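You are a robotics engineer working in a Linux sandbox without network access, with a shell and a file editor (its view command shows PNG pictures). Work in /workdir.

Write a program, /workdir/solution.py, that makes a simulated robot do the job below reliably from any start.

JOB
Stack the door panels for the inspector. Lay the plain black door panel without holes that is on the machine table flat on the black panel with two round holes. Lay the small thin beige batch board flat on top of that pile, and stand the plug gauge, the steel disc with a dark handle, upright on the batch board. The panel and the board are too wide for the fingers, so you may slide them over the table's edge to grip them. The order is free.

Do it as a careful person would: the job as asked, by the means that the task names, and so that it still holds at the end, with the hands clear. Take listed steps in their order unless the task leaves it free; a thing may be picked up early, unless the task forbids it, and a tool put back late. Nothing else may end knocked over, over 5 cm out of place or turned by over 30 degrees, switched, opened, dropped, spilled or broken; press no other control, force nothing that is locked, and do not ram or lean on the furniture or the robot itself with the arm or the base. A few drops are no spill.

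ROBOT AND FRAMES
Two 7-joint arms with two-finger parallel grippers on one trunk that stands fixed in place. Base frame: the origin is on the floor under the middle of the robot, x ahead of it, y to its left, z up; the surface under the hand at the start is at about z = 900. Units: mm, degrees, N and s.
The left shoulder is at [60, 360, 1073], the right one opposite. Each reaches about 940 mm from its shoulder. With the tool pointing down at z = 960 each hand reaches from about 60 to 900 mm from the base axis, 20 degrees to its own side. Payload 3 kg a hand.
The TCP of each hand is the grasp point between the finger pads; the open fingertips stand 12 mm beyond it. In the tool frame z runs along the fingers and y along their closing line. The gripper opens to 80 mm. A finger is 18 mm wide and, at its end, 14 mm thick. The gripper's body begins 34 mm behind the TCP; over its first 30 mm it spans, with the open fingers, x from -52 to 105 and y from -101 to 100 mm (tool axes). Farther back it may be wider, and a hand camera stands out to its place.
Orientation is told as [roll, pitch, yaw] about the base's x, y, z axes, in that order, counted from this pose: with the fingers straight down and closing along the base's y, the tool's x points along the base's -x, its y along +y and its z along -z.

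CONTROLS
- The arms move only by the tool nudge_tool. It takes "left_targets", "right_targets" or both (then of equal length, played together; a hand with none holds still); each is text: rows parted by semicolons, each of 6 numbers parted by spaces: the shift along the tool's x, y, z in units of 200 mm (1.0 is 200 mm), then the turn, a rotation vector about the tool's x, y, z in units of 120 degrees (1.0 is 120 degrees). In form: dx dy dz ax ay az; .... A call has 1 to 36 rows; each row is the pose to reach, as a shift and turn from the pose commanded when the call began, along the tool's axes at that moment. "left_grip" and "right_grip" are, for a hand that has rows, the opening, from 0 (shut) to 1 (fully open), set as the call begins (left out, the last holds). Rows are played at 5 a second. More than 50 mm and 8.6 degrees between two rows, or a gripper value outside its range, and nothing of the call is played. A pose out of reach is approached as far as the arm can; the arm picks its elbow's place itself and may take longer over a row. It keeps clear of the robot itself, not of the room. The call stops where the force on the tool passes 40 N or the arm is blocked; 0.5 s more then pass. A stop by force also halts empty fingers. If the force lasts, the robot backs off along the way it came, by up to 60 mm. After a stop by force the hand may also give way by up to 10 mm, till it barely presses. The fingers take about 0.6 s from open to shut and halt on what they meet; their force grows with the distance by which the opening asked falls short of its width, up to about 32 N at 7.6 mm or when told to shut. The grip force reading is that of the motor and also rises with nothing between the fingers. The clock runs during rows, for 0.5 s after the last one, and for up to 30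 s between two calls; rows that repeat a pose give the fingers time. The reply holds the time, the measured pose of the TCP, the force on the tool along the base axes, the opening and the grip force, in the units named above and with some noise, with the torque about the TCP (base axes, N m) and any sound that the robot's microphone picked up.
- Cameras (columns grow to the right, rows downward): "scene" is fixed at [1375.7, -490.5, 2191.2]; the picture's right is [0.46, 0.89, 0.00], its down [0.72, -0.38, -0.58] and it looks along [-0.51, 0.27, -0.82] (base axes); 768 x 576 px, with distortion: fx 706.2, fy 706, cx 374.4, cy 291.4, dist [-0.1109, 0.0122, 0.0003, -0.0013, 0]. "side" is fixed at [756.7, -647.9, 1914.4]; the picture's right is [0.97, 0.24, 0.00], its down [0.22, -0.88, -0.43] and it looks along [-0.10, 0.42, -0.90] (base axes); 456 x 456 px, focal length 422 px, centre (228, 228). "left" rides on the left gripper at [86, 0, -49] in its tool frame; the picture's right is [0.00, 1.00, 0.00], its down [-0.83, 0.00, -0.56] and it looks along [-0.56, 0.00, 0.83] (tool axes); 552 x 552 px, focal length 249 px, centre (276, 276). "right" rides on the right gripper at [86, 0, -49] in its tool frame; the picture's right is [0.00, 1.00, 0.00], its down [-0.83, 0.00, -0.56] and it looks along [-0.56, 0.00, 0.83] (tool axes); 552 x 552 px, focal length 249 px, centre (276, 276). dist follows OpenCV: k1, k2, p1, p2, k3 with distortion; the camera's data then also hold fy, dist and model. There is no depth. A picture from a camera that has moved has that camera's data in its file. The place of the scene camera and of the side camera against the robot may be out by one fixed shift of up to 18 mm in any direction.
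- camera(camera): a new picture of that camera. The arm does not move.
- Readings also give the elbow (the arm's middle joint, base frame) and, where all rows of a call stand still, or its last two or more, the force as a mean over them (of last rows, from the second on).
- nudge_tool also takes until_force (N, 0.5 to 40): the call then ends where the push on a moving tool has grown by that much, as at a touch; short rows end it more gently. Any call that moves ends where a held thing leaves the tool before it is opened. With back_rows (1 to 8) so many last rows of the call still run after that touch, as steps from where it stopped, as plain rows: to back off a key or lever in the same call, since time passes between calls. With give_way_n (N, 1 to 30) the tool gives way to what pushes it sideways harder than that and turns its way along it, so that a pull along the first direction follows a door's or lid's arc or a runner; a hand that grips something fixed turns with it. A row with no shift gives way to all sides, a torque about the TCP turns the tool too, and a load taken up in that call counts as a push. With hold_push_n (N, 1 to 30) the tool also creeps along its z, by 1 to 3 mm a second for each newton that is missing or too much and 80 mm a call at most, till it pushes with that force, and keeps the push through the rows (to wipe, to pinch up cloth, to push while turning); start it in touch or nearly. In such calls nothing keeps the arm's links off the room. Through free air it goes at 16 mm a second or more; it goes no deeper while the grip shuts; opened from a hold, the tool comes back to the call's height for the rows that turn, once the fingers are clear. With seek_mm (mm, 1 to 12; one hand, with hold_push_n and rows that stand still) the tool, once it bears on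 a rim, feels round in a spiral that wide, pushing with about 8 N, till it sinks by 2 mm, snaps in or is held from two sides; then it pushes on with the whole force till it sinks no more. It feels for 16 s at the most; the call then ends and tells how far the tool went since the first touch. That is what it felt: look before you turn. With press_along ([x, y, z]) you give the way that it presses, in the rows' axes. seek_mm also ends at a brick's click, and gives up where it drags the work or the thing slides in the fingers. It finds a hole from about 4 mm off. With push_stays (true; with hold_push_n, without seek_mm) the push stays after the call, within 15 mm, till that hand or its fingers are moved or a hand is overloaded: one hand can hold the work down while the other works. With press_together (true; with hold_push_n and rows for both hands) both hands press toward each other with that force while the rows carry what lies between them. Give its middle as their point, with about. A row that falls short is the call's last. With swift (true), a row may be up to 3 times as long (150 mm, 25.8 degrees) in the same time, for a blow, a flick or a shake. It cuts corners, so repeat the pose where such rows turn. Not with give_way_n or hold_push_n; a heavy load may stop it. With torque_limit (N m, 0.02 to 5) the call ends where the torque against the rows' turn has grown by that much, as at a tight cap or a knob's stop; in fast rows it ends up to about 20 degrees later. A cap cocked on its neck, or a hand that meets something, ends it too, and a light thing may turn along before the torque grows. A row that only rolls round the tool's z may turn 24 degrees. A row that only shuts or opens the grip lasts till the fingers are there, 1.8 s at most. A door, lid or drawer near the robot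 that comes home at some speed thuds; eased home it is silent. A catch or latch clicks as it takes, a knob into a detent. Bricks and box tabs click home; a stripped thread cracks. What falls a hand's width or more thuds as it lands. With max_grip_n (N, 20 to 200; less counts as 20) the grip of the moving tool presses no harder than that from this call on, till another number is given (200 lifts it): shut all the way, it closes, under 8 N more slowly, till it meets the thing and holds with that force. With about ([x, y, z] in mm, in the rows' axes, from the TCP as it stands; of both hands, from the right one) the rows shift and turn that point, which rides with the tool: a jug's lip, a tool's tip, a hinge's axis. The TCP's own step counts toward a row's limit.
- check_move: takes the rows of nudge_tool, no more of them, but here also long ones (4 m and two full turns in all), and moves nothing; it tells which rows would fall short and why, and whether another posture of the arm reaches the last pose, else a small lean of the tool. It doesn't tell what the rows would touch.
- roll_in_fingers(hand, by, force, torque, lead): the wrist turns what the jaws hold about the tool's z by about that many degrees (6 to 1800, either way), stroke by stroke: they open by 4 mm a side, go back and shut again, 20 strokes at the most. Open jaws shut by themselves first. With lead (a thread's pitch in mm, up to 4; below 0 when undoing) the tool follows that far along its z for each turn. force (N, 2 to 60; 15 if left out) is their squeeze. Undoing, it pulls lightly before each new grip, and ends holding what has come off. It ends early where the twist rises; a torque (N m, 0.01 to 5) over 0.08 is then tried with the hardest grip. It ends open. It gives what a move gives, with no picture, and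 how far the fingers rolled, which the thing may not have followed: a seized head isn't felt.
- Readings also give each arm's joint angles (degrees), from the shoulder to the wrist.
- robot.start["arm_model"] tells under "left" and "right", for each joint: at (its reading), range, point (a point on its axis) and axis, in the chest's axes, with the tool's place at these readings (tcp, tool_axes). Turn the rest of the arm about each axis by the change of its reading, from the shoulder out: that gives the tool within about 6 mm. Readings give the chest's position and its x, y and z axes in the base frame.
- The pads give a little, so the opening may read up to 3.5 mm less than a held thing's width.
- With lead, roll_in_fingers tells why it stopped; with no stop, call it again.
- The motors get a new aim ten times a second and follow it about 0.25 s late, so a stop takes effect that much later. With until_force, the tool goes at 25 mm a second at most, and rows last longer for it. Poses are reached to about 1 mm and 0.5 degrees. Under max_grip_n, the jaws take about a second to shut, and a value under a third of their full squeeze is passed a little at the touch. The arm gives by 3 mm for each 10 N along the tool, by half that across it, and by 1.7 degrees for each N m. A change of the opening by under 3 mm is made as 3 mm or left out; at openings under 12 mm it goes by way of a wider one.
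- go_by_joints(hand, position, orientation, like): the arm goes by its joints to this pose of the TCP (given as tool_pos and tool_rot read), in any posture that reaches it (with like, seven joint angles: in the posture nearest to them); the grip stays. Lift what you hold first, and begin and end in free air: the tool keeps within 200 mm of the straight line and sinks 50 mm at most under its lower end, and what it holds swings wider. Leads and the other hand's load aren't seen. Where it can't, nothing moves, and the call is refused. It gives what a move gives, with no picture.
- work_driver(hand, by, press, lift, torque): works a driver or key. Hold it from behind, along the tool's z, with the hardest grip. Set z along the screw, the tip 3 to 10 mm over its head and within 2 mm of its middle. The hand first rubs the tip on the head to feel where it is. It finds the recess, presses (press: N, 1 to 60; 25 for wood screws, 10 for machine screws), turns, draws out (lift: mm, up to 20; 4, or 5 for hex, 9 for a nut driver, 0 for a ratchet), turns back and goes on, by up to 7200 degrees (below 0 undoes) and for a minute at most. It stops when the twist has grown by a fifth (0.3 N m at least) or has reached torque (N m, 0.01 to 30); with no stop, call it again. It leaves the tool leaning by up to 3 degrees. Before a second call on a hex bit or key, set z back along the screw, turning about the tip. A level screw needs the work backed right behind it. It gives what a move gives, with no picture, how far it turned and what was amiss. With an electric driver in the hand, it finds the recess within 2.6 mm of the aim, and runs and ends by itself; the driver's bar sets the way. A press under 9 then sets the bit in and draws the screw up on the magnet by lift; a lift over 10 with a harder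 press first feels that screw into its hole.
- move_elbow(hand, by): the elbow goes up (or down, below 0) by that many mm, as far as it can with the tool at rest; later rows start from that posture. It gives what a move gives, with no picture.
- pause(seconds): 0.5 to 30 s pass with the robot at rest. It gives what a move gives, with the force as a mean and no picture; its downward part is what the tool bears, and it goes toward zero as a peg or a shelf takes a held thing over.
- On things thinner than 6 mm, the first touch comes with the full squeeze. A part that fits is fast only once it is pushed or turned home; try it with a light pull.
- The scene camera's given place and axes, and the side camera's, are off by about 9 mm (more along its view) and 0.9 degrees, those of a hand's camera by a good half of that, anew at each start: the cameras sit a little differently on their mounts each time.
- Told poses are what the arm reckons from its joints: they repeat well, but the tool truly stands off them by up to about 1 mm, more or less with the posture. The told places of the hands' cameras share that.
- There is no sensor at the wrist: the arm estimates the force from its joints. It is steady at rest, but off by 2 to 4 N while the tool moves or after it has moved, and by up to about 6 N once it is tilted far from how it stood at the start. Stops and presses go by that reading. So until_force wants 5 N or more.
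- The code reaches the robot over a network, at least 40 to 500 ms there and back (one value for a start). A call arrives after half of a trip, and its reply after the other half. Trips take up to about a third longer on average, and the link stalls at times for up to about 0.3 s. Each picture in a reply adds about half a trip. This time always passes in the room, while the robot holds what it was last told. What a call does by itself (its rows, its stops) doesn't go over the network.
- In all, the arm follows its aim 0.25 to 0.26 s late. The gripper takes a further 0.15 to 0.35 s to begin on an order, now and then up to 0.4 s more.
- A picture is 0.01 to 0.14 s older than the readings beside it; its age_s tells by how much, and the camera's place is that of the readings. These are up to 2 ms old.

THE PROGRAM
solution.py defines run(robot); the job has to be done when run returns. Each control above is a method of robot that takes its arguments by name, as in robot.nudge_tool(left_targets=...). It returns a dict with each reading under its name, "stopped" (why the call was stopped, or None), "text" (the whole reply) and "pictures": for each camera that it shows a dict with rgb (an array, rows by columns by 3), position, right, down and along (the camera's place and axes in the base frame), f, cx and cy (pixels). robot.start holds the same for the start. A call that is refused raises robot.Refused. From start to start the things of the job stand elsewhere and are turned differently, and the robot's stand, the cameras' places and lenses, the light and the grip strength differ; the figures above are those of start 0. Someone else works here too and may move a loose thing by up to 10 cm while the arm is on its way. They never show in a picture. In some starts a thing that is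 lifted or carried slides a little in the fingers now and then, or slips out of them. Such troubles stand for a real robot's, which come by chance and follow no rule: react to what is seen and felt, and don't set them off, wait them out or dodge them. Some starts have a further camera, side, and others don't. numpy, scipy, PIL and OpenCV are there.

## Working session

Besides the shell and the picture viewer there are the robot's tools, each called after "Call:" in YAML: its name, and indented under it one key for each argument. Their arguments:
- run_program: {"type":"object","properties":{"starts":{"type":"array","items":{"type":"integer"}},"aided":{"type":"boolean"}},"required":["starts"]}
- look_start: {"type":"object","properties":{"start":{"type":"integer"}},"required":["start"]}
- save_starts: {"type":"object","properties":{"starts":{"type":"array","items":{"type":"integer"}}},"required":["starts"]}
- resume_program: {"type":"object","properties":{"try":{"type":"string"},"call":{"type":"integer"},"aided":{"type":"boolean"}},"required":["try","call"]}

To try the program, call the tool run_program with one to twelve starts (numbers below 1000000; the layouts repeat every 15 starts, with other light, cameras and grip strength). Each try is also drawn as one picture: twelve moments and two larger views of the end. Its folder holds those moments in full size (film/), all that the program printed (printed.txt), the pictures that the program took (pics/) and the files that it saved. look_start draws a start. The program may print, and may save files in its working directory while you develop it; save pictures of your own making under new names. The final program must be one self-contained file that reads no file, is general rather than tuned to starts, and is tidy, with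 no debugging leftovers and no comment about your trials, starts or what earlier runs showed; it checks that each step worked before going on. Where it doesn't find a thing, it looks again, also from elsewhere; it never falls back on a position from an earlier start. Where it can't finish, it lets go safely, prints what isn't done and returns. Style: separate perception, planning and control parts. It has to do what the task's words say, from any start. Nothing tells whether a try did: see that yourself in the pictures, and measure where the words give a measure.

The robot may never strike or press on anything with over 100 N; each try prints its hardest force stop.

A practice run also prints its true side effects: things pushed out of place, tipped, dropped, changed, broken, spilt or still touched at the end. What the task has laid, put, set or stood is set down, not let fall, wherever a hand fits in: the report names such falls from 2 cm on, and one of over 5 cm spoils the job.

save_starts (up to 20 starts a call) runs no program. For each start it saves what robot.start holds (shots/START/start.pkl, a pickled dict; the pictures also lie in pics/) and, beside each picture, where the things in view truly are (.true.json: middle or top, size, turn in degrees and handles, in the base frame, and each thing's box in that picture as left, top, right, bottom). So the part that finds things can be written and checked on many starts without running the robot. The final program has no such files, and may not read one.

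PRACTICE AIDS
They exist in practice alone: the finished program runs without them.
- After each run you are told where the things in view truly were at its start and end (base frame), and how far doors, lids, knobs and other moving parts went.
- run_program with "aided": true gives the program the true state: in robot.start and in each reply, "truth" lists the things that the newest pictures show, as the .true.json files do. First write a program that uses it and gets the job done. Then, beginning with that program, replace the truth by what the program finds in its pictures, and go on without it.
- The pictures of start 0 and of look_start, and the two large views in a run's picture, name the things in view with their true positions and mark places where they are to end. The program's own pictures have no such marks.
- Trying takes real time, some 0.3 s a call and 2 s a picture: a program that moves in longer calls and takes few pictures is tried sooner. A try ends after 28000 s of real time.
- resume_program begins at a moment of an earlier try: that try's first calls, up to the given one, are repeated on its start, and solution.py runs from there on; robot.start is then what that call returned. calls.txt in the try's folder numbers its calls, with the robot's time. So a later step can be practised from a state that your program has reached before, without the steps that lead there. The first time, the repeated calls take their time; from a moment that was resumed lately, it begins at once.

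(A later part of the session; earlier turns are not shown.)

```bash
cd /workdir && cat parts/70_control.py parts/72_handling.py parts/80_job.py
```

```text
# ======================================================================================
# Control: the arms
# ======================================================================================

class Setback(Exception):
    """A step has not worked; the job goes on from a new look at the table."""


class Body:
    """The robot's controls and its latest readings."""

    def __init__(self, robot):
        self.robot, self.readings = robot, dict(robot.start)
        chest = frame(robot.start["chest position"], np.array(robot.start["chest axes"], float).T)
        self.arms = {hand: Arm(self, hand, ArmModel(robot.start["arm_model"][hand], chest)) for hand in HANDS}

    def call(self, control, **arguments):
        reply = getattr(self.robot, control)(**arguments)
        self.readings.update(reply)
        return reply

    def other(self, hand):
        return self.arms[HANDS[1 - HANDS.index(hand)]]


class Arm:
    """One arm, moved through tool poses of the base frame."""

    ROWS_PER_CALL = 36
    STRAY = 10.0            # degrees by which a joint may leave a planned way

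    def __init__(self, body, hand, model):
        self.body, self.hand, self.model = body, hand, model
        self.aim = self.pose            # the commanded pose
        self.opening = self.width       # the commanded opening
        self.least_width = None         # while it holds something: under this width the thing is gone

    def _reading(self, name):
        return self.body.readings[f"{self.hand}_{name}"]

    @property
    def pose(self):
        turn = Rotation.from_euler("xyz", self._reading("tool_rot"), degrees=True)
        return frame(self._reading("tool_pos"), turn.as_matrix() @ TOOL_DOWN)

    @property
    def posture(self):
        return np.array(self._reading("joint angles"), float)

    @property
    def width(self):
        return self._reading("width")

    @property
    def grip_force(self):
        return self._reading("gripper_force")

    def _check_hold(self):
        if self.least_width is not None and self.width < self.least_width:
            self.least_width = None
            raise Setback("the held thing has slipped out of the fingers")

    def play(self, poses, **options):
        """Plays poses as rows; tells whether all of them were reached."""
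        while len(poses):
            relative = inverse(self.aim) @ poses[:self.ROWS_PER_CALL]
            turns = Rotation.from_matrix(relative[:, :3, :3]).as_rotvec(degrees=True)
            count = max(1, leading(np.linalg.norm(turns, axis=1) < 100))
            rows = np.column_stack([relative[:count, :3, 3] / 200, turns[:count] / 120])
            reply = self.body.call("nudge_tool", **options, **{
                f"{self.hand}_targets": "; ".join(" ".join(f"{number:.5f}" for number in row) for row in rows),
                f"{self.hand}_grip": min(1.0, self.opening / FULL_OPENING)})
            cut_short = bool(reply["stopped"]) or any("out of reach" in key for key in reply)
            self.aim = self.pose if cut_short else poses[count - 1]
            self._check_hold()
            if cut_short:
                return False
            poses = poses[count:]
        return True

    def try_move(self, poses, step=25.0, turn=5.0, **options):
        return self.play(interpolate(self.aim, poses, step, turn), **options)

    def move(self, poses, step=25.0, turn=5.0, **options):
        if not self.try_move(poses, step, turn, **options):
            raise Setback(f"the {self.hand} hand was held up on its way")

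    def set_opening(self, opening, rows=4):
        """Opens or shuts the fingers and gives them time for it."""
        self.opening = opening
        self.play(np.array([self.aim] * rows))

    def take_hold(self, thickness):
        """Shuts the fingers; tells whether they hold something of about that thickness."""
        self.set_opening(0.0, rows=7)
        if thickness - 4.5 <= self.width <= thickness + 6:
            self.least_width = self.width / 2
        return self.least_width is not None

    def let_go(self, *openings):
        self.least_width = None
        for opening in openings:
            self.set_opening(opening, rows=3)

    def travel(self, space, way):
        """Follows a planned way: by rows where the arm keeps to it by itself, else by its joints."""
        pace = 1.0 if space.load is None else 0.6
        way = self._paced(space, way, pace)
        while len(way):
            tools = self.model.tools(way)
            needed = np.minimum(np.minimum.accumulate(space.clearance(way)), min(15, space.clearance(self.posture[None])[0])) - 6
            path, clearance = space.follow(self.posture[None], tools[None, :self.ROWS_PER_CALL])
            free = clearance[0] >= needed[:self.ROWS_PER_CALL]
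            count = leading(free & (np.abs(path[0] - way[:self.ROWS_PER_CALL]).max(1) < self.STRAY))
            if count < min(4, len(way)):
                hopped = self._hop_along(space, way, needed, 25 * pace)
                if hopped:
                    way = way[hopped:]
                    continue
                count = leading(free[:4])
            if not count:
                raise Setback(f"the {self.hand} arm does not follow its way")
            self.move(tools[:count], 45, 7.5)
            way = way[count:]

    def _paced(self, space, way, pace):
        """The way cut into the steps of one row each; they are shorter where it is narrow."""
        way = np.concatenate([[self.posture], way[1:] if len(way) > 1 else way])
        tools = self.model.tools(way)
        gaps = np.array([pose_gap(a, b) for a, b in itertools.pairwise(tools)]) / (38, 6)
        rows = np.maximum(gaps.max(1), np.abs(np.diff(way, axis=0)).max(1) / 6)
        rows /= np.minimum(pace, np.clip(space.clearance(way[1:]) / AMPLE, 0.4, 1))
        marks = np.concatenate([[0], np.cumsum(rows + 1e-6)])
        wanted = np.linspace(0, marks[-1], math.ceil(marks[-1]) + 1)[1:]
        return np.column_stack([np.interp(wanted, marks, joint) for joint in way.T])

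    def _hop_along(self, space, way, needed, longest):
        """Goes by the joints as far along the way as a free straight line leads; gives how far."""
        for count in range(max(1, leading(np.abs(way - self.posture).max(1) <= longest)), 0, -1):
            line = np.linspace(self.posture, way[count - 1], 8)
            level = np.abs(space.levelled(line) - line).max() < 4
            if count == 1 or level and space.clearance(line).min() >= needed[count - 1] + 3:
                return count if self.hop(way[count - 1]) else 0
        return 0

    def hop(self, posture):
        """Goes to a nearby posture by the joints; tells whether the robot agreed to that."""
        tool = self.model.tool(posture)
        turn = Rotation.from_matrix(tool[:3, :3] @ TOOL_DOWN).as_euler("xyz", degrees=True)
        try:
            reply = self.body.call("go_by_joints", hand=self.hand, position=tool[:3, 3].tolist(),
                                   orientation=turn.tolist(), like=posture.tolist())
        except self.body.robot.Refused:
            return False
        self.aim = self.pose if reply["stopped"] else tool
        self._check_hold()
        if reply["stopped"]:
            raise Setback(f"the {self.hand} arm was held up on its way")
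        return True
# ======================================================================================
# Control: handling the things
# ======================================================================================

PRESS_DEPTH = 7.5           # the hand is sent this far below a top that it presses on, for about 13 N


@contextmanager
def retreating(arm, poses):
    """Takes the open hand out of harm's way through these poses if what is done inside fails."""
    try:
        yield
    except Setback:
        if arm.least_width is None:
            arm.set_opening(max(arm.opening, FULL_OPENING * (arm.opening == 0)))
            arm.try_move(poses() if callable(poses) else poses, step=10, turn=3)
        raise


def slide_with(arm, course):
    """Presses two fingertips on a thing, slides it and lifts them off again."""
    touch = course.legs["touch"][0]
    steepness = -touch[2, 2]
    depth = PRESS_DEPTH / (1.3 - 0.3 * steepness ** 2) if steepness < 0.99 else PRESS_DEPTH
    with retreating(arm, lambda: [shifted(arm.pose, HOVER * UP)]):
        arm.move([shifted(touch, 6 * UP)], step=5, until_force=10)
        sunk = 0.0
        while (missing := depth - (arm.pose[2, 3] - arm.aim[2, 3])) > 1.2:
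            sunk = touch[2, 3] - arm.aim[2, 3] + missing + (6 if sunk == 0 else 0)
            if sunk > depth + 5:
                raise Setback("the fingers find nothing to press on")
            arm.move([shifted(touch, -sunk * UP)], step=0.8, until_force=24)
        print("pressed", round(sunk, 1), np.round(arm.pose[2, 3] - touch[2, 3], 1), arm._reading("force"))  # DEV
        arm.move([shifted(pose, -sunk * UP) for pose in course.legs["slide"]], step=10, turn=2.5)
        arm.play(np.array([arm.aim] * 2))
        print("slid", np.round(arm.pose[:3, 3] - arm.aim[:3, 3], 1), arm._reading("force"))  # DEV
    arm.move([shifted(arm.aim, (sunk + 3) * UP)], step=4)
    arm.move(course.legs["leave"], step=12)


def pick_up(arm, course, thickness):
    """Reaches in, shuts the fingers on the thing and lifts it."""
    legs = course.legs
    with retreating(arm, legs["ready"]):
        arm.move(legs["reach"], step=5, until_force=12)
        if not arm.take_hold(thickness):
            raise Setback("the fingers have not got hold of the thing")
    print("held", arm.width, arm.grip_force, arm._reading("force"))  # DEV
    with retreating(arm, lambda: [shifted(backed_off(arm.pose, 50), 20 * UP)]):
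        arm.move(legs.get("tilt", []) + legs["lift"], step=12, turn=3)
    print("lifted", arm.width, arm.grip_force, arm._reading("force"))  # DEV


def lay_down(arm, course):
    """Lands a flat thing on its far edge, eases the near edge down and draws the finger out."""
    legs = course.legs
    arm.move(legs["land"][:1], step=6)
    print("landed", arm.width, arm._reading("force"))  # DEV
    arm.move(legs["land"][1:], step=10, turn=2.5)
    print("lowered", arm.width, arm._reading("force"))  # DEV
    arm.let_go(*np.linspace(arm.width, FULL_OPENING, 5)[1:])
    arm.move(legs["ease"], step=6, turn=2.5)
    print("eased", arm._reading("force"))  # DEV
    arm.move(legs["draw"], step=3)
    arm.move(legs["leave"], step=12)


def stand_down(arm, course):
    """Lowers the gauge till it stands, opens the fingers and draws back."""
    land = course.legs["land"][0]
    arm.try_move([shifted(land, 14 * UP)], step=5, until_force=8) and \
        arm.try_move([shifted(land, -5 * UP)], step=1.5, until_force=6)
    print("stood", np.round(arm.pose[:3, 3] - land[:3, 3], 1), arm.width, arm._reading("force"))  # DEV
    arm.let_go(arm.width + 8, FULL_OPENING)
    arm.move([shifted(pose, (arm.aim[2, 3] - land[2, 3]) * UP) for pose in course.legs["leave"]], step=10)
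# ======================================================================================
# The job
# ======================================================================================

SUPPORTS = {"plain": "bored", "board": "plain", "gauge": "board"}
TITLES = {"bored": "the bored panel", "plain": "the plain panel", "board": "the batch board", "gauge": "the plug gauge"}


def is_stacked(layout, name):
    """Whether a thing lies flat or stands upright on what it belongs on."""
    thing, support = getattr(layout, name), getattr(layout, SUPPORTS[name])
    return (thing is not None and support is not None and thing.pose[2, 2] > 0.999
            and abs(thing.middle[2] - thing.size[2] / 2 - support.top) < PANEL_RECESS + 1
            and support.covers(thing.middle, 18))


def misfit(layout, name):
    """By how many mm and degrees a stacked flat thing is off the middle of its support."""
    thing, support = getattr(layout, name), getattr(layout, SUPPORTS[name])
    return np.linalg.norm(thing.middle[:2] - support.middle[:2]), abs(wrap(thing.yaw - support.yaw, 180))


class Job:
    """Looks at the table and does what is left to do, step by step."""

    MOST_STEPS = 40

    def __init__(self, body, sight):
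        self.body, self.sight = body, sight
        self.random = np.random.default_rng(0)
        self.resting = {}               # hand: the posture in which it has been put out of the way
        self.squarings = 0

    @property
    def layout(self):
        return self.sight.layout

    def run(self):
        self.sight.study(self.views(self.body.robot.start["pictures"]))
        for hand in HANDS:
            self.rest(hand)
        self.strength = {}
        for hand, arm in self.body.arms.items():
            arm.set_opening(0.0, rows=6)
            self.strength[hand] = arm.grip_force
            arm.set_opening(FULL_OPENING)
        print("strength", self.strength)  # DEV
        self.glance()
        for _ in range(self.MOST_STEPS):
            step = self.next_step()
            if step is None:
                break
            print("STEP", step.func.__name__, step.args, self.body.readings["time_s"])  # DEV
            try:
                step()
            except Setback as setback:
                print(f"Setback: {setback}.")
                self.glance()
        for hand in HANDS:
            self.rest(hand)

    def next_step(self):
        for name in TITLES:
            if not self.sight.is_sure(name):
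                return partial(self.look_at, name)
        for name in FLAT_KINDS:
            if not is_stacked(self.layout, name):
                return partial(self.fetch, name)
            shift, turn = misfit(self.layout, name)
            print("misfit", name, round(shift, 1), round(turn, 1))  # DEV
            if name == "plain" and not is_stacked(self.layout, "board") and (shift > 14 or turn > 5) and self.squarings < 3:
                return partial(self.square, name)
        return None if is_stacked(self.layout, "gauge") else partial(self.stand_gauge)

    # Getting about ---------------------------------------------------------------------

    def space(self, hand, other_posture=None):
        other = self.body.other(hand)
        return Space(hand, self.body.arms[hand].model, self.layout,
                     robot_balls(other.model, other.posture if other_posture is None else other_posture))

    def spaces(self):
        """The room of each arm while the other one rests."""
        return {hand: self.space(hand, self.resting[self.body.other(hand).hand]) for hand in HANDS}

    def rest(self, hand):
        arm, space = self.body.arms[hand], self.space(hand)
        if hand not in self.resting or np.abs(arm.posture - self.resting[hand]).max() > 3:
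            self.go_to(space, rest_fits(space))
            self.resting[hand] = arm.posture

    def go_to(self, space, fits):
        """Takes the arm to the beginning of one of the fits, and gives that."""
        arm = self.body.arms[space.hand]
        found = plan_approach(space, arm.posture, fits, self.random)
        if not found:
            raise Setback(f"no free way is found for the {arm.hand} arm")
        arm.travel(space, found[0])
        return found[1]

    def approach(self, fits):
        """Clears the other arm away and takes the hand to where one of its fits begins; gives that."""
        arm = self.body.arms[fits[0].hand]
        self.rest(self.body.other(arm.hand).hand)
        fit = self.go_to(self.space(arm.hand), [fit for fit in fits if fit.hand == arm.hand])
        if arm.opening != fit.course.opening:
            arm.set_opening(fit.course.opening)
        return fit

    def make_ready(self, space, fit):
        """Makes sure that the arm can go through the course from the posture that it has come into."""
        arm = self.body.arms[fit.hand]
        if course_clearance(space, arm.posture, fit.course.steps) < min(fit.clearance, 12) - 5:
            arm.hop(fit.postures[0])
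            if course_clearance(space, arm.posture, fit.course.steps) < -8:
                raise Setback(f"the {arm.hand} arm has not come into the planned posture")

    # Looking ---------------------------------------------------------------------------

    def views(self, pictures):
        return pictures

    def glance(self, *hands):
        """Studies new pictures from the fixed cameras and those of these hands."""
        pictures = {}
        for camera in self.body.robot.start["pictures"]:
            if camera in hands or camera not in HANDS:
                pictures |= self.body.call("camera", camera=camera)["pictures"]
        self.sight.study(self.views(pictures))

    def look_at(self, name):
        thing = getattr(self.layout, name)
        points = np.concatenate([thing.outline(), [thing.middle + thing.size[2] / 2 * UP]])
        fits = [fit for space in self.spaces().values() for fit in look_fits(space, points, 190 + thing.size[0] / 2.5)]
        fit = self.approach(sorted(fits, key=lambda fit: fit.cost + joint_distance(
            self.body.arms[fit.hand].posture, fit.postures[0]) / 60))
        self.glance(fit.hand)

    def has_moved(self, hand, name):
        """Looks whether a thing is still where it was taken to be."""
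        before = getattr(self.layout, name)
        self.glance(hand)
        now = getattr(self.layout, name)
        return now is None or np.linalg.norm(now.middle - before.middle) > 8 or (
            name != "gauge" and abs(wrap(now.yaw - before.yaw, 180)) > 4)

    def confirm(self, hand, name):
        if self.has_moved(hand, name):
            raise Setback(f"{TITLES[name]} is no longer where it was")

    # Handling --------------------------------------------------------------------------

    def slide(self, name, goal, support=None):
        """Slides a flat thing to a place, or as far toward it as one stroke goes."""
        planner, spaces = Slide(self.layout, name, support), self.spaces()
        for way in itertools.islice(planner.ways(goal, self.random), 4):
            fits = sorted((fit for space in spaces.values() for fit in planner.strokes(space, way)),
                          key=lambda fit: fit.cost)
            if fits:
                break
        else:
            raise Setback(f"no way is found to slide {TITLES[name]}")
        fit = self.approach(fits)
        self.make_ready(self.space(fit.hand).without(name), fit)
        self.confirm(fit.hand, name)
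        print("stroke", fit.hand, len(fit.postures) - 1, "of", len(way), "goal", np.round(goal, 1), "pitch", round(math.degrees(math.asin(-fit.course.steps[0][2, 2]))))  # DEV
        self.sight.expect(name, placed(planner.thing, way[len(fit.postures) - 2]))
        slide_with(self.body.arms[fit.hand], fit.course)

    def square(self, name):
        self.squarings += 1
        self.slide(name, place_of(getattr(self.layout, SUPPORTS[name])), SUPPORTS[name])

    def fetch(self, name):
        """Takes a flat thing to its support if it overhangs the edge enough, else slides it there."""
        sag = float(np.clip(3.2 * (22.5 - min(self.strength.values())), 3, 26)) if name == "plain" else 4.0
        planner = FlatTransfer(self.spaces(), name, sag, self.random)
        transfer = planner.plan([place_of(planner.thing)])
        if transfer:
            return self.carry(name, planner, transfer, planner.thing.size[2], lay_down)
        transfer = planner.plan(planner.edge_places())
        if not transfer:
            raise Setback(f"no way is found to move {TITLES[name]}")
        return self.slide(name, transfer.pick.course.place)

    def stand_gauge(self):
        board = self.layout.board
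        planner = GaugeTransfer(self.spaces(), [board.middle + board.size[2] / 2 * UP], self.random)
        transfer = planner.plan()
        if not transfer:
            raise Setback("no way is found to move the plug gauge")
        self.carry("gauge", planner, transfer, 20.0, stand_down)

    def carry(self, name, planner, transfer, thickness, put_down):
        arm = self.body.arms[transfer.pick.hand]
        space = planner.loaded(arm.hand, transfer.grip)
        print("transfer", arm.hand, {k: v for k, v in vars(transfer.grip).items() if k != "kind"}, round(transfer.pick.clearance), round(transfer.put.clearance), transfer.put.course.cost)  # DEV
        self.approach([transfer.pick])
        self.make_ready(space.holding(None), transfer.pick)
        self.confirm(arm.hand, name)
        thing = getattr(self.layout, name)
        self.sight.expect(name, thing)
        pick_up(arm, transfer.pick.course, thickness)
        self.sight.expect(name, None)
        arm.travel(space, transfer.way)
        self.make_ready(space.holding(None), transfer.put)
        self.has_moved(arm.hand, SUPPORTS[name])
        self.sight.expect(name, Block(transfer.put.course.outcome, thing.size))
        put_down(arm, transfer.put.course)


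def run(robot):
    Job(Body(robot), Sight()).run()
```

```bash
cd /workdir && cat dev/harness.py dev/plantest.py dev/truth.py dev/logview.py dev/frames.py dev/overlay.py dev/sheets.py solution.py; python3 dev/frames.py
```

```text
"""Development harness: logs calls, and can stand in the truth for perception."""
import sys,os,pickle,time,traceback
os.environ.setdefault('OMP_NUM_THREADS','1')
sys.path.insert(0,'/workdir/dev')
import numpy as np, sol, truth as T
from sol import *
NAMES={v:k for k,v in T.NAMES.items()}
class Tap:
    """Wraps the robot; keeps every reply (without pixels) and the latest truth."""
    def __init__(s,robot):
        s.r=robot; s.start=robot.start; s.Refused=robot.Refused; s.log=[]; s.true={}; s.fresh=set(); s.note('start',{},robot.start)
    def note(s,name,args,rep):
        e={k:v for k,v in rep.items() if k not in('pictures','text')}
        e['pictures']={c:{k:v for k,v in p.items() if k!='rgb'} for c,p in rep.get('pictures',{}).items()}
        s.log.append((name,args,e))
        for t in rep.get('truth',[]):
            if t['name'] in NAMES: s.true[NAMES[t['name']]]=t; s.fresh.add(NAMES[t['name']])
        if rep.get('stopped') and 'as much as was asked' not in str(rep['stopped']): print('   [%d] %s stopped: %s'%(len(s.log)-1,name,rep['stopped'][:150]))
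        for k in rep:
            if 'out of reach' in k or 'sound' in k or 'heard' in k: print('   [%d] %s: %s'%(len(s.log)-1,k,rep[k]))
    def __getattr__(s,name):
        def f(**a):
            try: rep=getattr(s.r,name)(**a)
            except s.Refused as e:
                print('   refused',name,str(e)[:150]); s.log.append((name,a,None)); raise
            s.note(name,a,rep); return rep
        return f
def tblock(t):
    b=T.block(t)
    if t['name']=='plug gauge': return Block(b.pose,GAUGE_SIZE)
    return Block(b.pose,BOARD_SIZE if 'board' in t['name'] else PANEL_SIZE)
def layout_number(tap):
    c=np.array(tap.true['bored']['centre']); return int(np.argmin([np.linalg.norm(T.layout(s).bored.middle-c) for s in range(15)]))
class TruthSight:
    def __init__(s,tap):
        s.tap=tap; s.n=layout_number(tap); s.layout=T.layout(s.n); s.sure=set(); s.held=set(); print('layout',s.n)
    def is_sure(s,name): return name in s.sure
    def expect(s,name,thing):
        s.tap.log.append(('expect',name,None if thing is None else thing.pose))
        s.sure.discard(name); s.layout=replace(s.layout,**{name:thing}); (s.held.add if thing is None else s.held.discard)(name)
    def study(s,views):
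        for n in s.tap.fresh:
            t=s.tap.true[n]; old=getattr(s.layout,n); new=tblock(t)
            if n in s.held: print('   held',n,t['centre'],t['yaw'],t['tilt'],t['foot_top_z']); continue
            if old is None or np.linalg.norm(old.middle-new.middle)>.7 or abs(wrap(old.yaw-new.yaw,180))>.5 and n!='gauge':
                print('   true',n,t['centre'],t['yaw'],'tilt',t['tilt'],'off',old is not None and (np.round(apply(inverse(old.pose),new.middle),1).tolist(),round(wrap(new.yaw-old.yaw,180),1)),'u %.0f'%s.layout.depth_of(new.middle))
            s.layout=replace(s.layout,**{n:new})
            for c,p in views.items():
                if c in HANDS and len(views)<4:
                    d=new.middle-p['position']
                    if 150<np.linalg.norm(d)<480 and unit(d)@p['along']>.85: s.sure.add(n)
        s.tap.fresh=set()
def run_with(robot,make_sight,body=lambda job:job.run()):
    import contextlib
    tap=Tap(robot); t=time.time(); err=''
    with open('notes.txt','w',buffering=1) as f, contextlib.redirect_stdout(f):
        try: body(Job(Body(tap),make_sight(tap)))
        except Exception: err=traceback.format_exc(); print(err)
    pickle.dump(tap.log,open('log.pkl','wb'))
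    txt=open('notes.txt').read()
    print('END calls %d real %.0f steps %d setbacks %d %s'%(len(tap.log),time.time()-t,txt.count('STEP'),txt.count('Setback:'),err[-200:]))
def run_truth(robot): run_with(robot,TruthSight)
import truth,sol,numpy as np,time,sys
from sol import *
def rested(s):
    rng=np.random.default_rng(0)
    L=truth.layout(s); M=truth.models(s); d=truth.start(s); Q={h:np.array(d[h+'_joint angles']) for h in HANDS}
    for h,o in (HANDS,HANDS[::-1]):
        Q[h]=rest_fits(Space(h,M[h],L,robot_balls(M[o],Q[o])))[0].postures[0]
    return L,M,Q
def spaces(L,M,Q): return {h:Space(h,M[h],L,robot_balls(M[o],Q[o])) for h,o in (HANDS,HANDS[::-1])}
def uv(L,p): return '(%.0f,%.0f,%.0f)'%(*apply(inverse(L.machine),(p[0],p[1],0))[:2],wrap(p[2]-L.inward))
def stacked(L,name):
    sup=getattr(L,FLAT_KINDS[name].support); th=getattr(L,name)
    return replace(L,**{name:Block(flat_frame(*sup.middle[:2],sup.top+th.size[2]/2-(2.4 if name=='board' else 0),sup.yaw),th.size)})
if __name__=='__main__':
  for s in map(int,sys.argv[1:]):
    L,M,Q=rested(s); rng=np.random.default_rng(0)
    for name in ('plain','board'):
        S=spaces(L,M,Q); t=time.time()
        ft=FlatTransfer(S,name,15 if name=='plain' else 5,rng); sl=Slide(L,name); msg='NONE'
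        tr=ft.plan(ft.edge_places(sl)); t1=time.time()-t
        if tr:
            hd=heading_of(tr.put.course.steps[0][:3,2]); sp=ft.loaded(tr.pick.hand,tr.grip)
            msg='%s r%d t%d spot %s cl %.0f | lay head %.0f cost %.0f cl %.0f | carry %d cl %.0f | t1 %.1f | from %s'%(tr.pick.hand[0],tr.grip.roll,tr.grip.tilt,uv(L,tr.pick.course.place),tr.pick.clearance,wrap(hd-L.inward),tr.put.course.cost,tr.put.clearance,len(tr.way),sp.clearance(tr.way).min(),t1,uv(L,sl.start))
            L2=L; goal=tr.pick.course.place
            for k in range(5):
                sl=Slide(L2,name); S=spaces(L2,M,Q); st=[]
                way=sl.way(goal)
                if way is None: msg+=' NO WAY'; break
                st=sorted([f for h in HANDS for f in sl.strokes(S[h],way)],key=lambda f:f.cost)
                if not st: msg+=' NO STROKE'; break
                f=st[0]; th=Block(f.course.outcome,sl.thing.size); L2=replace(L2,**{name:th})
                msg+=' > %s%d n%d %s'%(f.hand[0],round(np.degrees(np.arcsin(min(1,-f.course.steps[0][2,2])))),len(f.postures)-1,uv(L,place_of(th)))
                if np.linalg.norm(th.middle[:2]-goal[:2])<1 and abs(wrap(th.yaw-goal[2],180))<2: break
        print(s,name,msg,'t %.1f'%(time.time()-t),flush=True)
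        L=stacked(L,name)
    S=spaces(L,M,Q); t=time.time(); tr=GaugeTransfer(S,[np.array([*L.board.middle[:2],L.board.top])],rng).plan()
    print(s,'gauge',tr and (tr.pick.hand,tr.grip,round(tr.pick.clearance),round(tr.put.clearance),len(tr.way)),'t %.1f'%(time.time()-t))
import sys; sys.path.insert(0,'/workdir/dev')
from frames import frame as mframe, things, start
import sol, numpy as np
NAMES={'plain':'door panel','bored':'bored door panel','board':'batch board','gauge':'plug gauge'}
def block(t): return sol.Block(sol.flat_frame(*t['centre'],t['yaw']),tuple(t['size']))
def layout(s):
    R,o,y,e,v0=mframe(s); T=things(s%15)
    return sol.Layout(sol.frame(o+[0,0,900],R),**{k:block(T[n]) for k,n in NAMES.items()})
def models(s):
    d=start(s); return {h:sol.ArmModel(d['arm_model'][h],sol.frame(d['chest position'])) for h in sol.HANDS}
import sys,pickle,numpy as np
log=pickle.load(open(sys.argv[1]+'/log.pkl','rb')); a,b=int(sys.argv[2]),int(sys.argv[3]); n=-1
for name,args,rep in log:
    if name=='expect':
        if a<=n<b: print('   expect',args)
        continue
    n+=1
    if not a<=n<=b: continue
    if rep is None: print(n,name,'REFUSED'); continue
    h=args.get('hand') or ('left' if 'left_targets' in args else 'right' if 'right_targets' in args else None)
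    if h is None: print(n,name,args); continue
    rows=args.get(h+'_targets','').count(';')+1
    print(n,name[:5],h[0],rows if name[0]=='n' else np.round(args.get('like',0)).astype(int).tolist(),'t',rep['time_s'],'p',rep[h+'_tool_pos'],'r',np.round(rep[h+'_tool_rot']).astype(int).tolist(),'F',np.round(rep[h+'_force']).astype(int).tolist(),'w',rep[h+'_width'],'q',np.round(rep[h+'_joint angles']).astype(int).tolist(),rep['stopped'] or '')
"""True machine frames and things of the saved starts (development only)."""
import json,glob,pickle,numpy as np
YAW={1:-45,3:-45,4:-45,7:-45,8:-45,2:45}
def things(s):
    T={}
    for f in glob.glob(f'/workdir/shots/{s}/pics/*.true.json'):
        for t in json.load(open(f))['things']: T[t['name']]=t
    return T
def frame(s):
    s%=15
    T=things(s); a=np.radians(YAW.get(s,0)); R=np.array([[np.cos(a),-np.sin(a),0],[np.sin(a),np.cos(a),0],[0,0,1]])
    for n,(u,v) in {'second cup bit':(146,0),'second boring head':(144,0),'bore button':(554,-414)}.items():
        if n in T:
            m=R.T@np.array(T[n]['centre']); e=round((m[0]-u)/50)*50; v0=round((m[1]-v-9)/50)*50+9
            return R,R@np.array([e,v0,0.]),YAW.get(s,0),e,v0
def start(s): return pickle.load(open(f'/workdir/shots/{s}/start.pkl','rb'))
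def project(c,P):
    d=np.asarray(P,float)-c['position']; z=d@np.array(c['along']); x=d@np.array(c['right'])/z; y=d@np.array(c['down'])/z
    r2=x*x+y*y
    if 'dist' in c:
        k1,k2,p1,p2,k3=c['dist']; g=1+k1*r2+k2*r2**2+k3*r2**3
        x,y=x*g+2*p1*x*y+p2*(r2+2*x*x),y*g+p1*(r2+2*y*y)+2*p2*x*y
    return np.stack([c['f']*x+c['cx'],c.get('fy',c['f'])*y+c['cy']],-1),np.where(r2<3,z,-1)
if __name__=='__main__':
    for s in range(15):
        R,o,y,e,v0=frame(s); T=things(s)
        f=lambda n:'%4.0f %5.0f %3.0f'%(*(R.T@(np.array(T[n]['centre'])-o))[:2],(T[n]['yaw']-y)%180)
        sh=lambda k:'%4.0f %5.0f'%tuple((R.T@(np.array([60,360*k,0])-o))[:2])
        print('%2d yaw %3d e %d v0 %d | L %s R %s | panel %s | bored %s | board %s | gauge %s'%(s,y,e,v0,sh(1),sh(-1),f('door panel'),f('bored door panel'),f('batch board'),f('plug gauge')[:10]))
import sys,json,glob,cv2; sys.path.insert(0,'/workdir/dev')
from frames import *
def loadpic(path):
    c={k:(np.array(v) if isinstance(v,list) else v) for k,v in json.load(open(path[:-4]+'.json')).items()}
    c['rgb']=cv2.imread(path)[...,::-1].copy(); return c
def line(im,c,a,b,col,k=1):
    P=np.linspace(a,b,40); px,z=project(c,P)
    for i in range(39):
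        if z[i]>20 and z[i+1]>20: cv2.line(im,tuple(np.int32((px[i]+.5)*k*16-8)),tuple(np.int32((px[i+1]+.5)*k*16-8)),col,1,cv2.LINE_AA,4)
def box(im,c,R,o,b,col,k=1):
    lo,hi=np.array(b[0::2],float),np.array(b[1::2],float)
    C=[np.where([i&1,i&2,i&4],hi,lo) for i in range(8)]
    for i in range(8):
        for j in(1,2,4):
            if not i&j: line(im,c,R@C[i]+o,R@C[i|j]+o,col,k)
def ray(c,px):
    x=(px[0]-c['cx'])/c['f'];y=(px[1]-c['cy'])/c.get('fy',c['f'])
    if 'dist' in c:
        x,y=cv2.undistortPoints(np.array([[[x,y]]]),np.eye(3),np.array(c['dist']))[0,0]
    d=c['along']+x*c['right']+y*c['down']; return d/np.linalg.norm(d)
def sheet(ims,cols,path):
    h=max(i.shape[0] for i in ims);w=max(i.shape[1] for i in ims); W=np.zeros((h*((len(ims)+cols-1)//cols),w*cols,3),np.uint8)
    for n,i in enumerate(ims): W[h*(n//cols):h*(n//cols)+i.shape[0],w*(n%cols):w*(n%cols)+i.shape[1]]=i
    cv2.imwrite(path,W[...,::-1])
import sys; sys.path.insert(0,'/workdir/dev')
from overlay import *
cam=sys.argv[1]; ss=[int(a) for a in sys.argv[2:]]
ims=[]
for s in ss:
    d=start(s)
    im=d['pictures'][cam]['rgb'].copy() if cam in d['pictures'] else np.zeros((10,10,3),np.uint8)
    cv2.putText(im,str(s),(5,20),0,.7,(255,255,0),2); ims.append(im)
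sheet(ims,2 if cam=='scene' else 3,'/workdir/out/sheet.png')
import sys
sys.path.insert(0, '/workdir/dev')
from harness import *
def body(job):
    job.sight.study(job.body.robot.start["pictures"])
    job.rest('left')
    arm=job.body.arms['right']
    def seen():
        rep=job.body.call('camera',camera='right'); new=tblock(job.body.robot.true['bored']); job.sight.layout=replace(job.layout,bored=new); return new
    for off,grip in ((0.9,44),(0.3,44),(0.9,0),(-0.5,47)):
      for spot,shift,turn in [('end',(-30,-40),25),('end',(30,40),-25),('side',(-30,-50),20),('side',(30,50),-20)]:
        b=job.layout.bored; b=placed(b,(*b.middle[:2],wrap(b.yaw,180)))
        pt,head=((-155,0),90) if spot=='end' else ((-50,87.5),0)
        hold=frame((*pt,6.6+12),tool_axes(head,90,0))
        way=place_frames(subdivide([place_of(b),place_of(b)+(*shift,turn)],(10,10,2)),909)@hold
        c=Course({"hover":[shifted(way[0],30*UP)],"slide":list(way)},0,80)
        sp=job.space('right'); fits=fit_courses(sp.without('bored'),[c])
        if not fits: print('no fit'); continue
        job.approach(fits)
        arm.move([shifted(way[0],4*UP)],step=5); ok=arm.try_move([shifted(way[0],-2*UP)],step=.8); z=arm.pose[2,3]-way[0][2,3]
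        arm.move([shifted(way[0],(z+off)*UP)]); z1=arm.pose[2,3]-way[0][2,3]
        arm.set_opening(60); arm.set_opening(grip,rows=6); w=arm.width
        stops=0; rest=[shifted(p,(z+off)*UP) for p in way[1:]]
        while not arm.try_move(rest,step=10,turn=2) and stops<4 and arm.width>48:
            stops+=1; k=int(np.argmin([pose_gap(arm.pose,p)[0]+2*pose_gap(arm.pose,p)[1] for p in rest])); rest=rest[k:]
        w2=arm.width; z2=arm.pose[2,3]-way[0][2,3]
        arm.set_opening(70); arm.try_move([shifted(arm.aim,30*UP)],step=5)
        new=seen()
        print('off',off,grip,spot,shift,turn,ok,'stops',stops,'z %.1f %.1f %.1f w'%(z,z1,z2),w,w2,'moved',np.round(new.middle-b.middle)[:2],wrap(new.yaw-b.yaw,180))
    job.rest('right')
def run(robot): run_with(robot,TruthSight,body)
 0 yaw   0 e 550 v0 359 | L -490     1 R -490  -719 | panel  104    97  68 | bored  112  -369 102 | board  206  -881  67 | gauge  302  -462
 1 yaw -45 e 500 v0 309 | L -712   -12 R -203  -521 | panel  130    71 161 | bored  188  -501  59 | board   54  -857  40 | gauge  210  -231
 2 yaw  45 e 500 v0 359 | L -203  -147 R -712  -656 | panel  153   -82  12 | bored  164  -490  88 | board  211  -903  44 | gauge  533  -421
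 3 yaw -45 e 450 v0 409 | L -662  -112 R -153  -621 | panel  162    27 119 | bored  141  -458  84 | board   61  -792 163 | gauge  360  -591
 4 yaw -45 e 550 v0 359 | L -762   -62 R -253  -571 | panel  130   -12 150 | bored  140  -526  75 | board  136  -810   4 | gauge  517  -440
 5 yaw   0 e 500 v0 409 | L -440   -49 R -440  -769 | panel   97   -40  79 | bored  166  -565 108 | board  111  -944   7 | gauge  404  -214
 6 yaw   0 e 400 v0 459 | L -340   -99 R -340  -819 | panel  136    55  26 | bored  201  -634   0 | board   71  -955  25 | gauge  371  -453
 7 yaw -45 e 550 v0 409 | L -762  -112 R -253  -621 | panel  117    94  59 | bored  196  -497  84 | board   82  -775  20 | gauge  215  -234
 8 yaw -45 e 550 v0 359 | L -762   -62 R -253  -571 | panel  137    73 143 | bored  116  -549  92 | board   64  -901  57 | gauge  303  -220
 9 yaw   0 e 450 v0 309 | L -390    51 R -390  -669 | panel  119   -73  65 | bored  129  -499  84 | board   72  -863  40 | gauge  370  -584
10 yaw   0 e 450 v0 609 | L -390  -249 R -390  -969 | panel  159    -5  92 | bored  155  -665 130 | board   57  -999  25 | gauge  420  -421
11 yaw   0 e 350 v0 409 | L -290   -49 R -290  -769 | panel  210    72  82 | bored  295  -585 101 | board  188  -880  23 | gauge  292  -218
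12 yaw   0 e 350 v0 509 | L -290  -149 R -290  -869 | panel  128   -63 122 | bored   93  -485  95 | board   51  -769 172 | gauge  514  -535
13 yaw   0 e 500 v0 359 | L -440     1 R -440  -719 | panel  123   -18 129 | bored  147  -454  83 | board  110  -774  55 | gauge  405  -565
14 yaw   0 e 350 v0 309 | L -290    51 R -290  -669 | panel  126    10 156 | bored  370  -586 179 | board   63  -720  67 | gauge  252  -301
```

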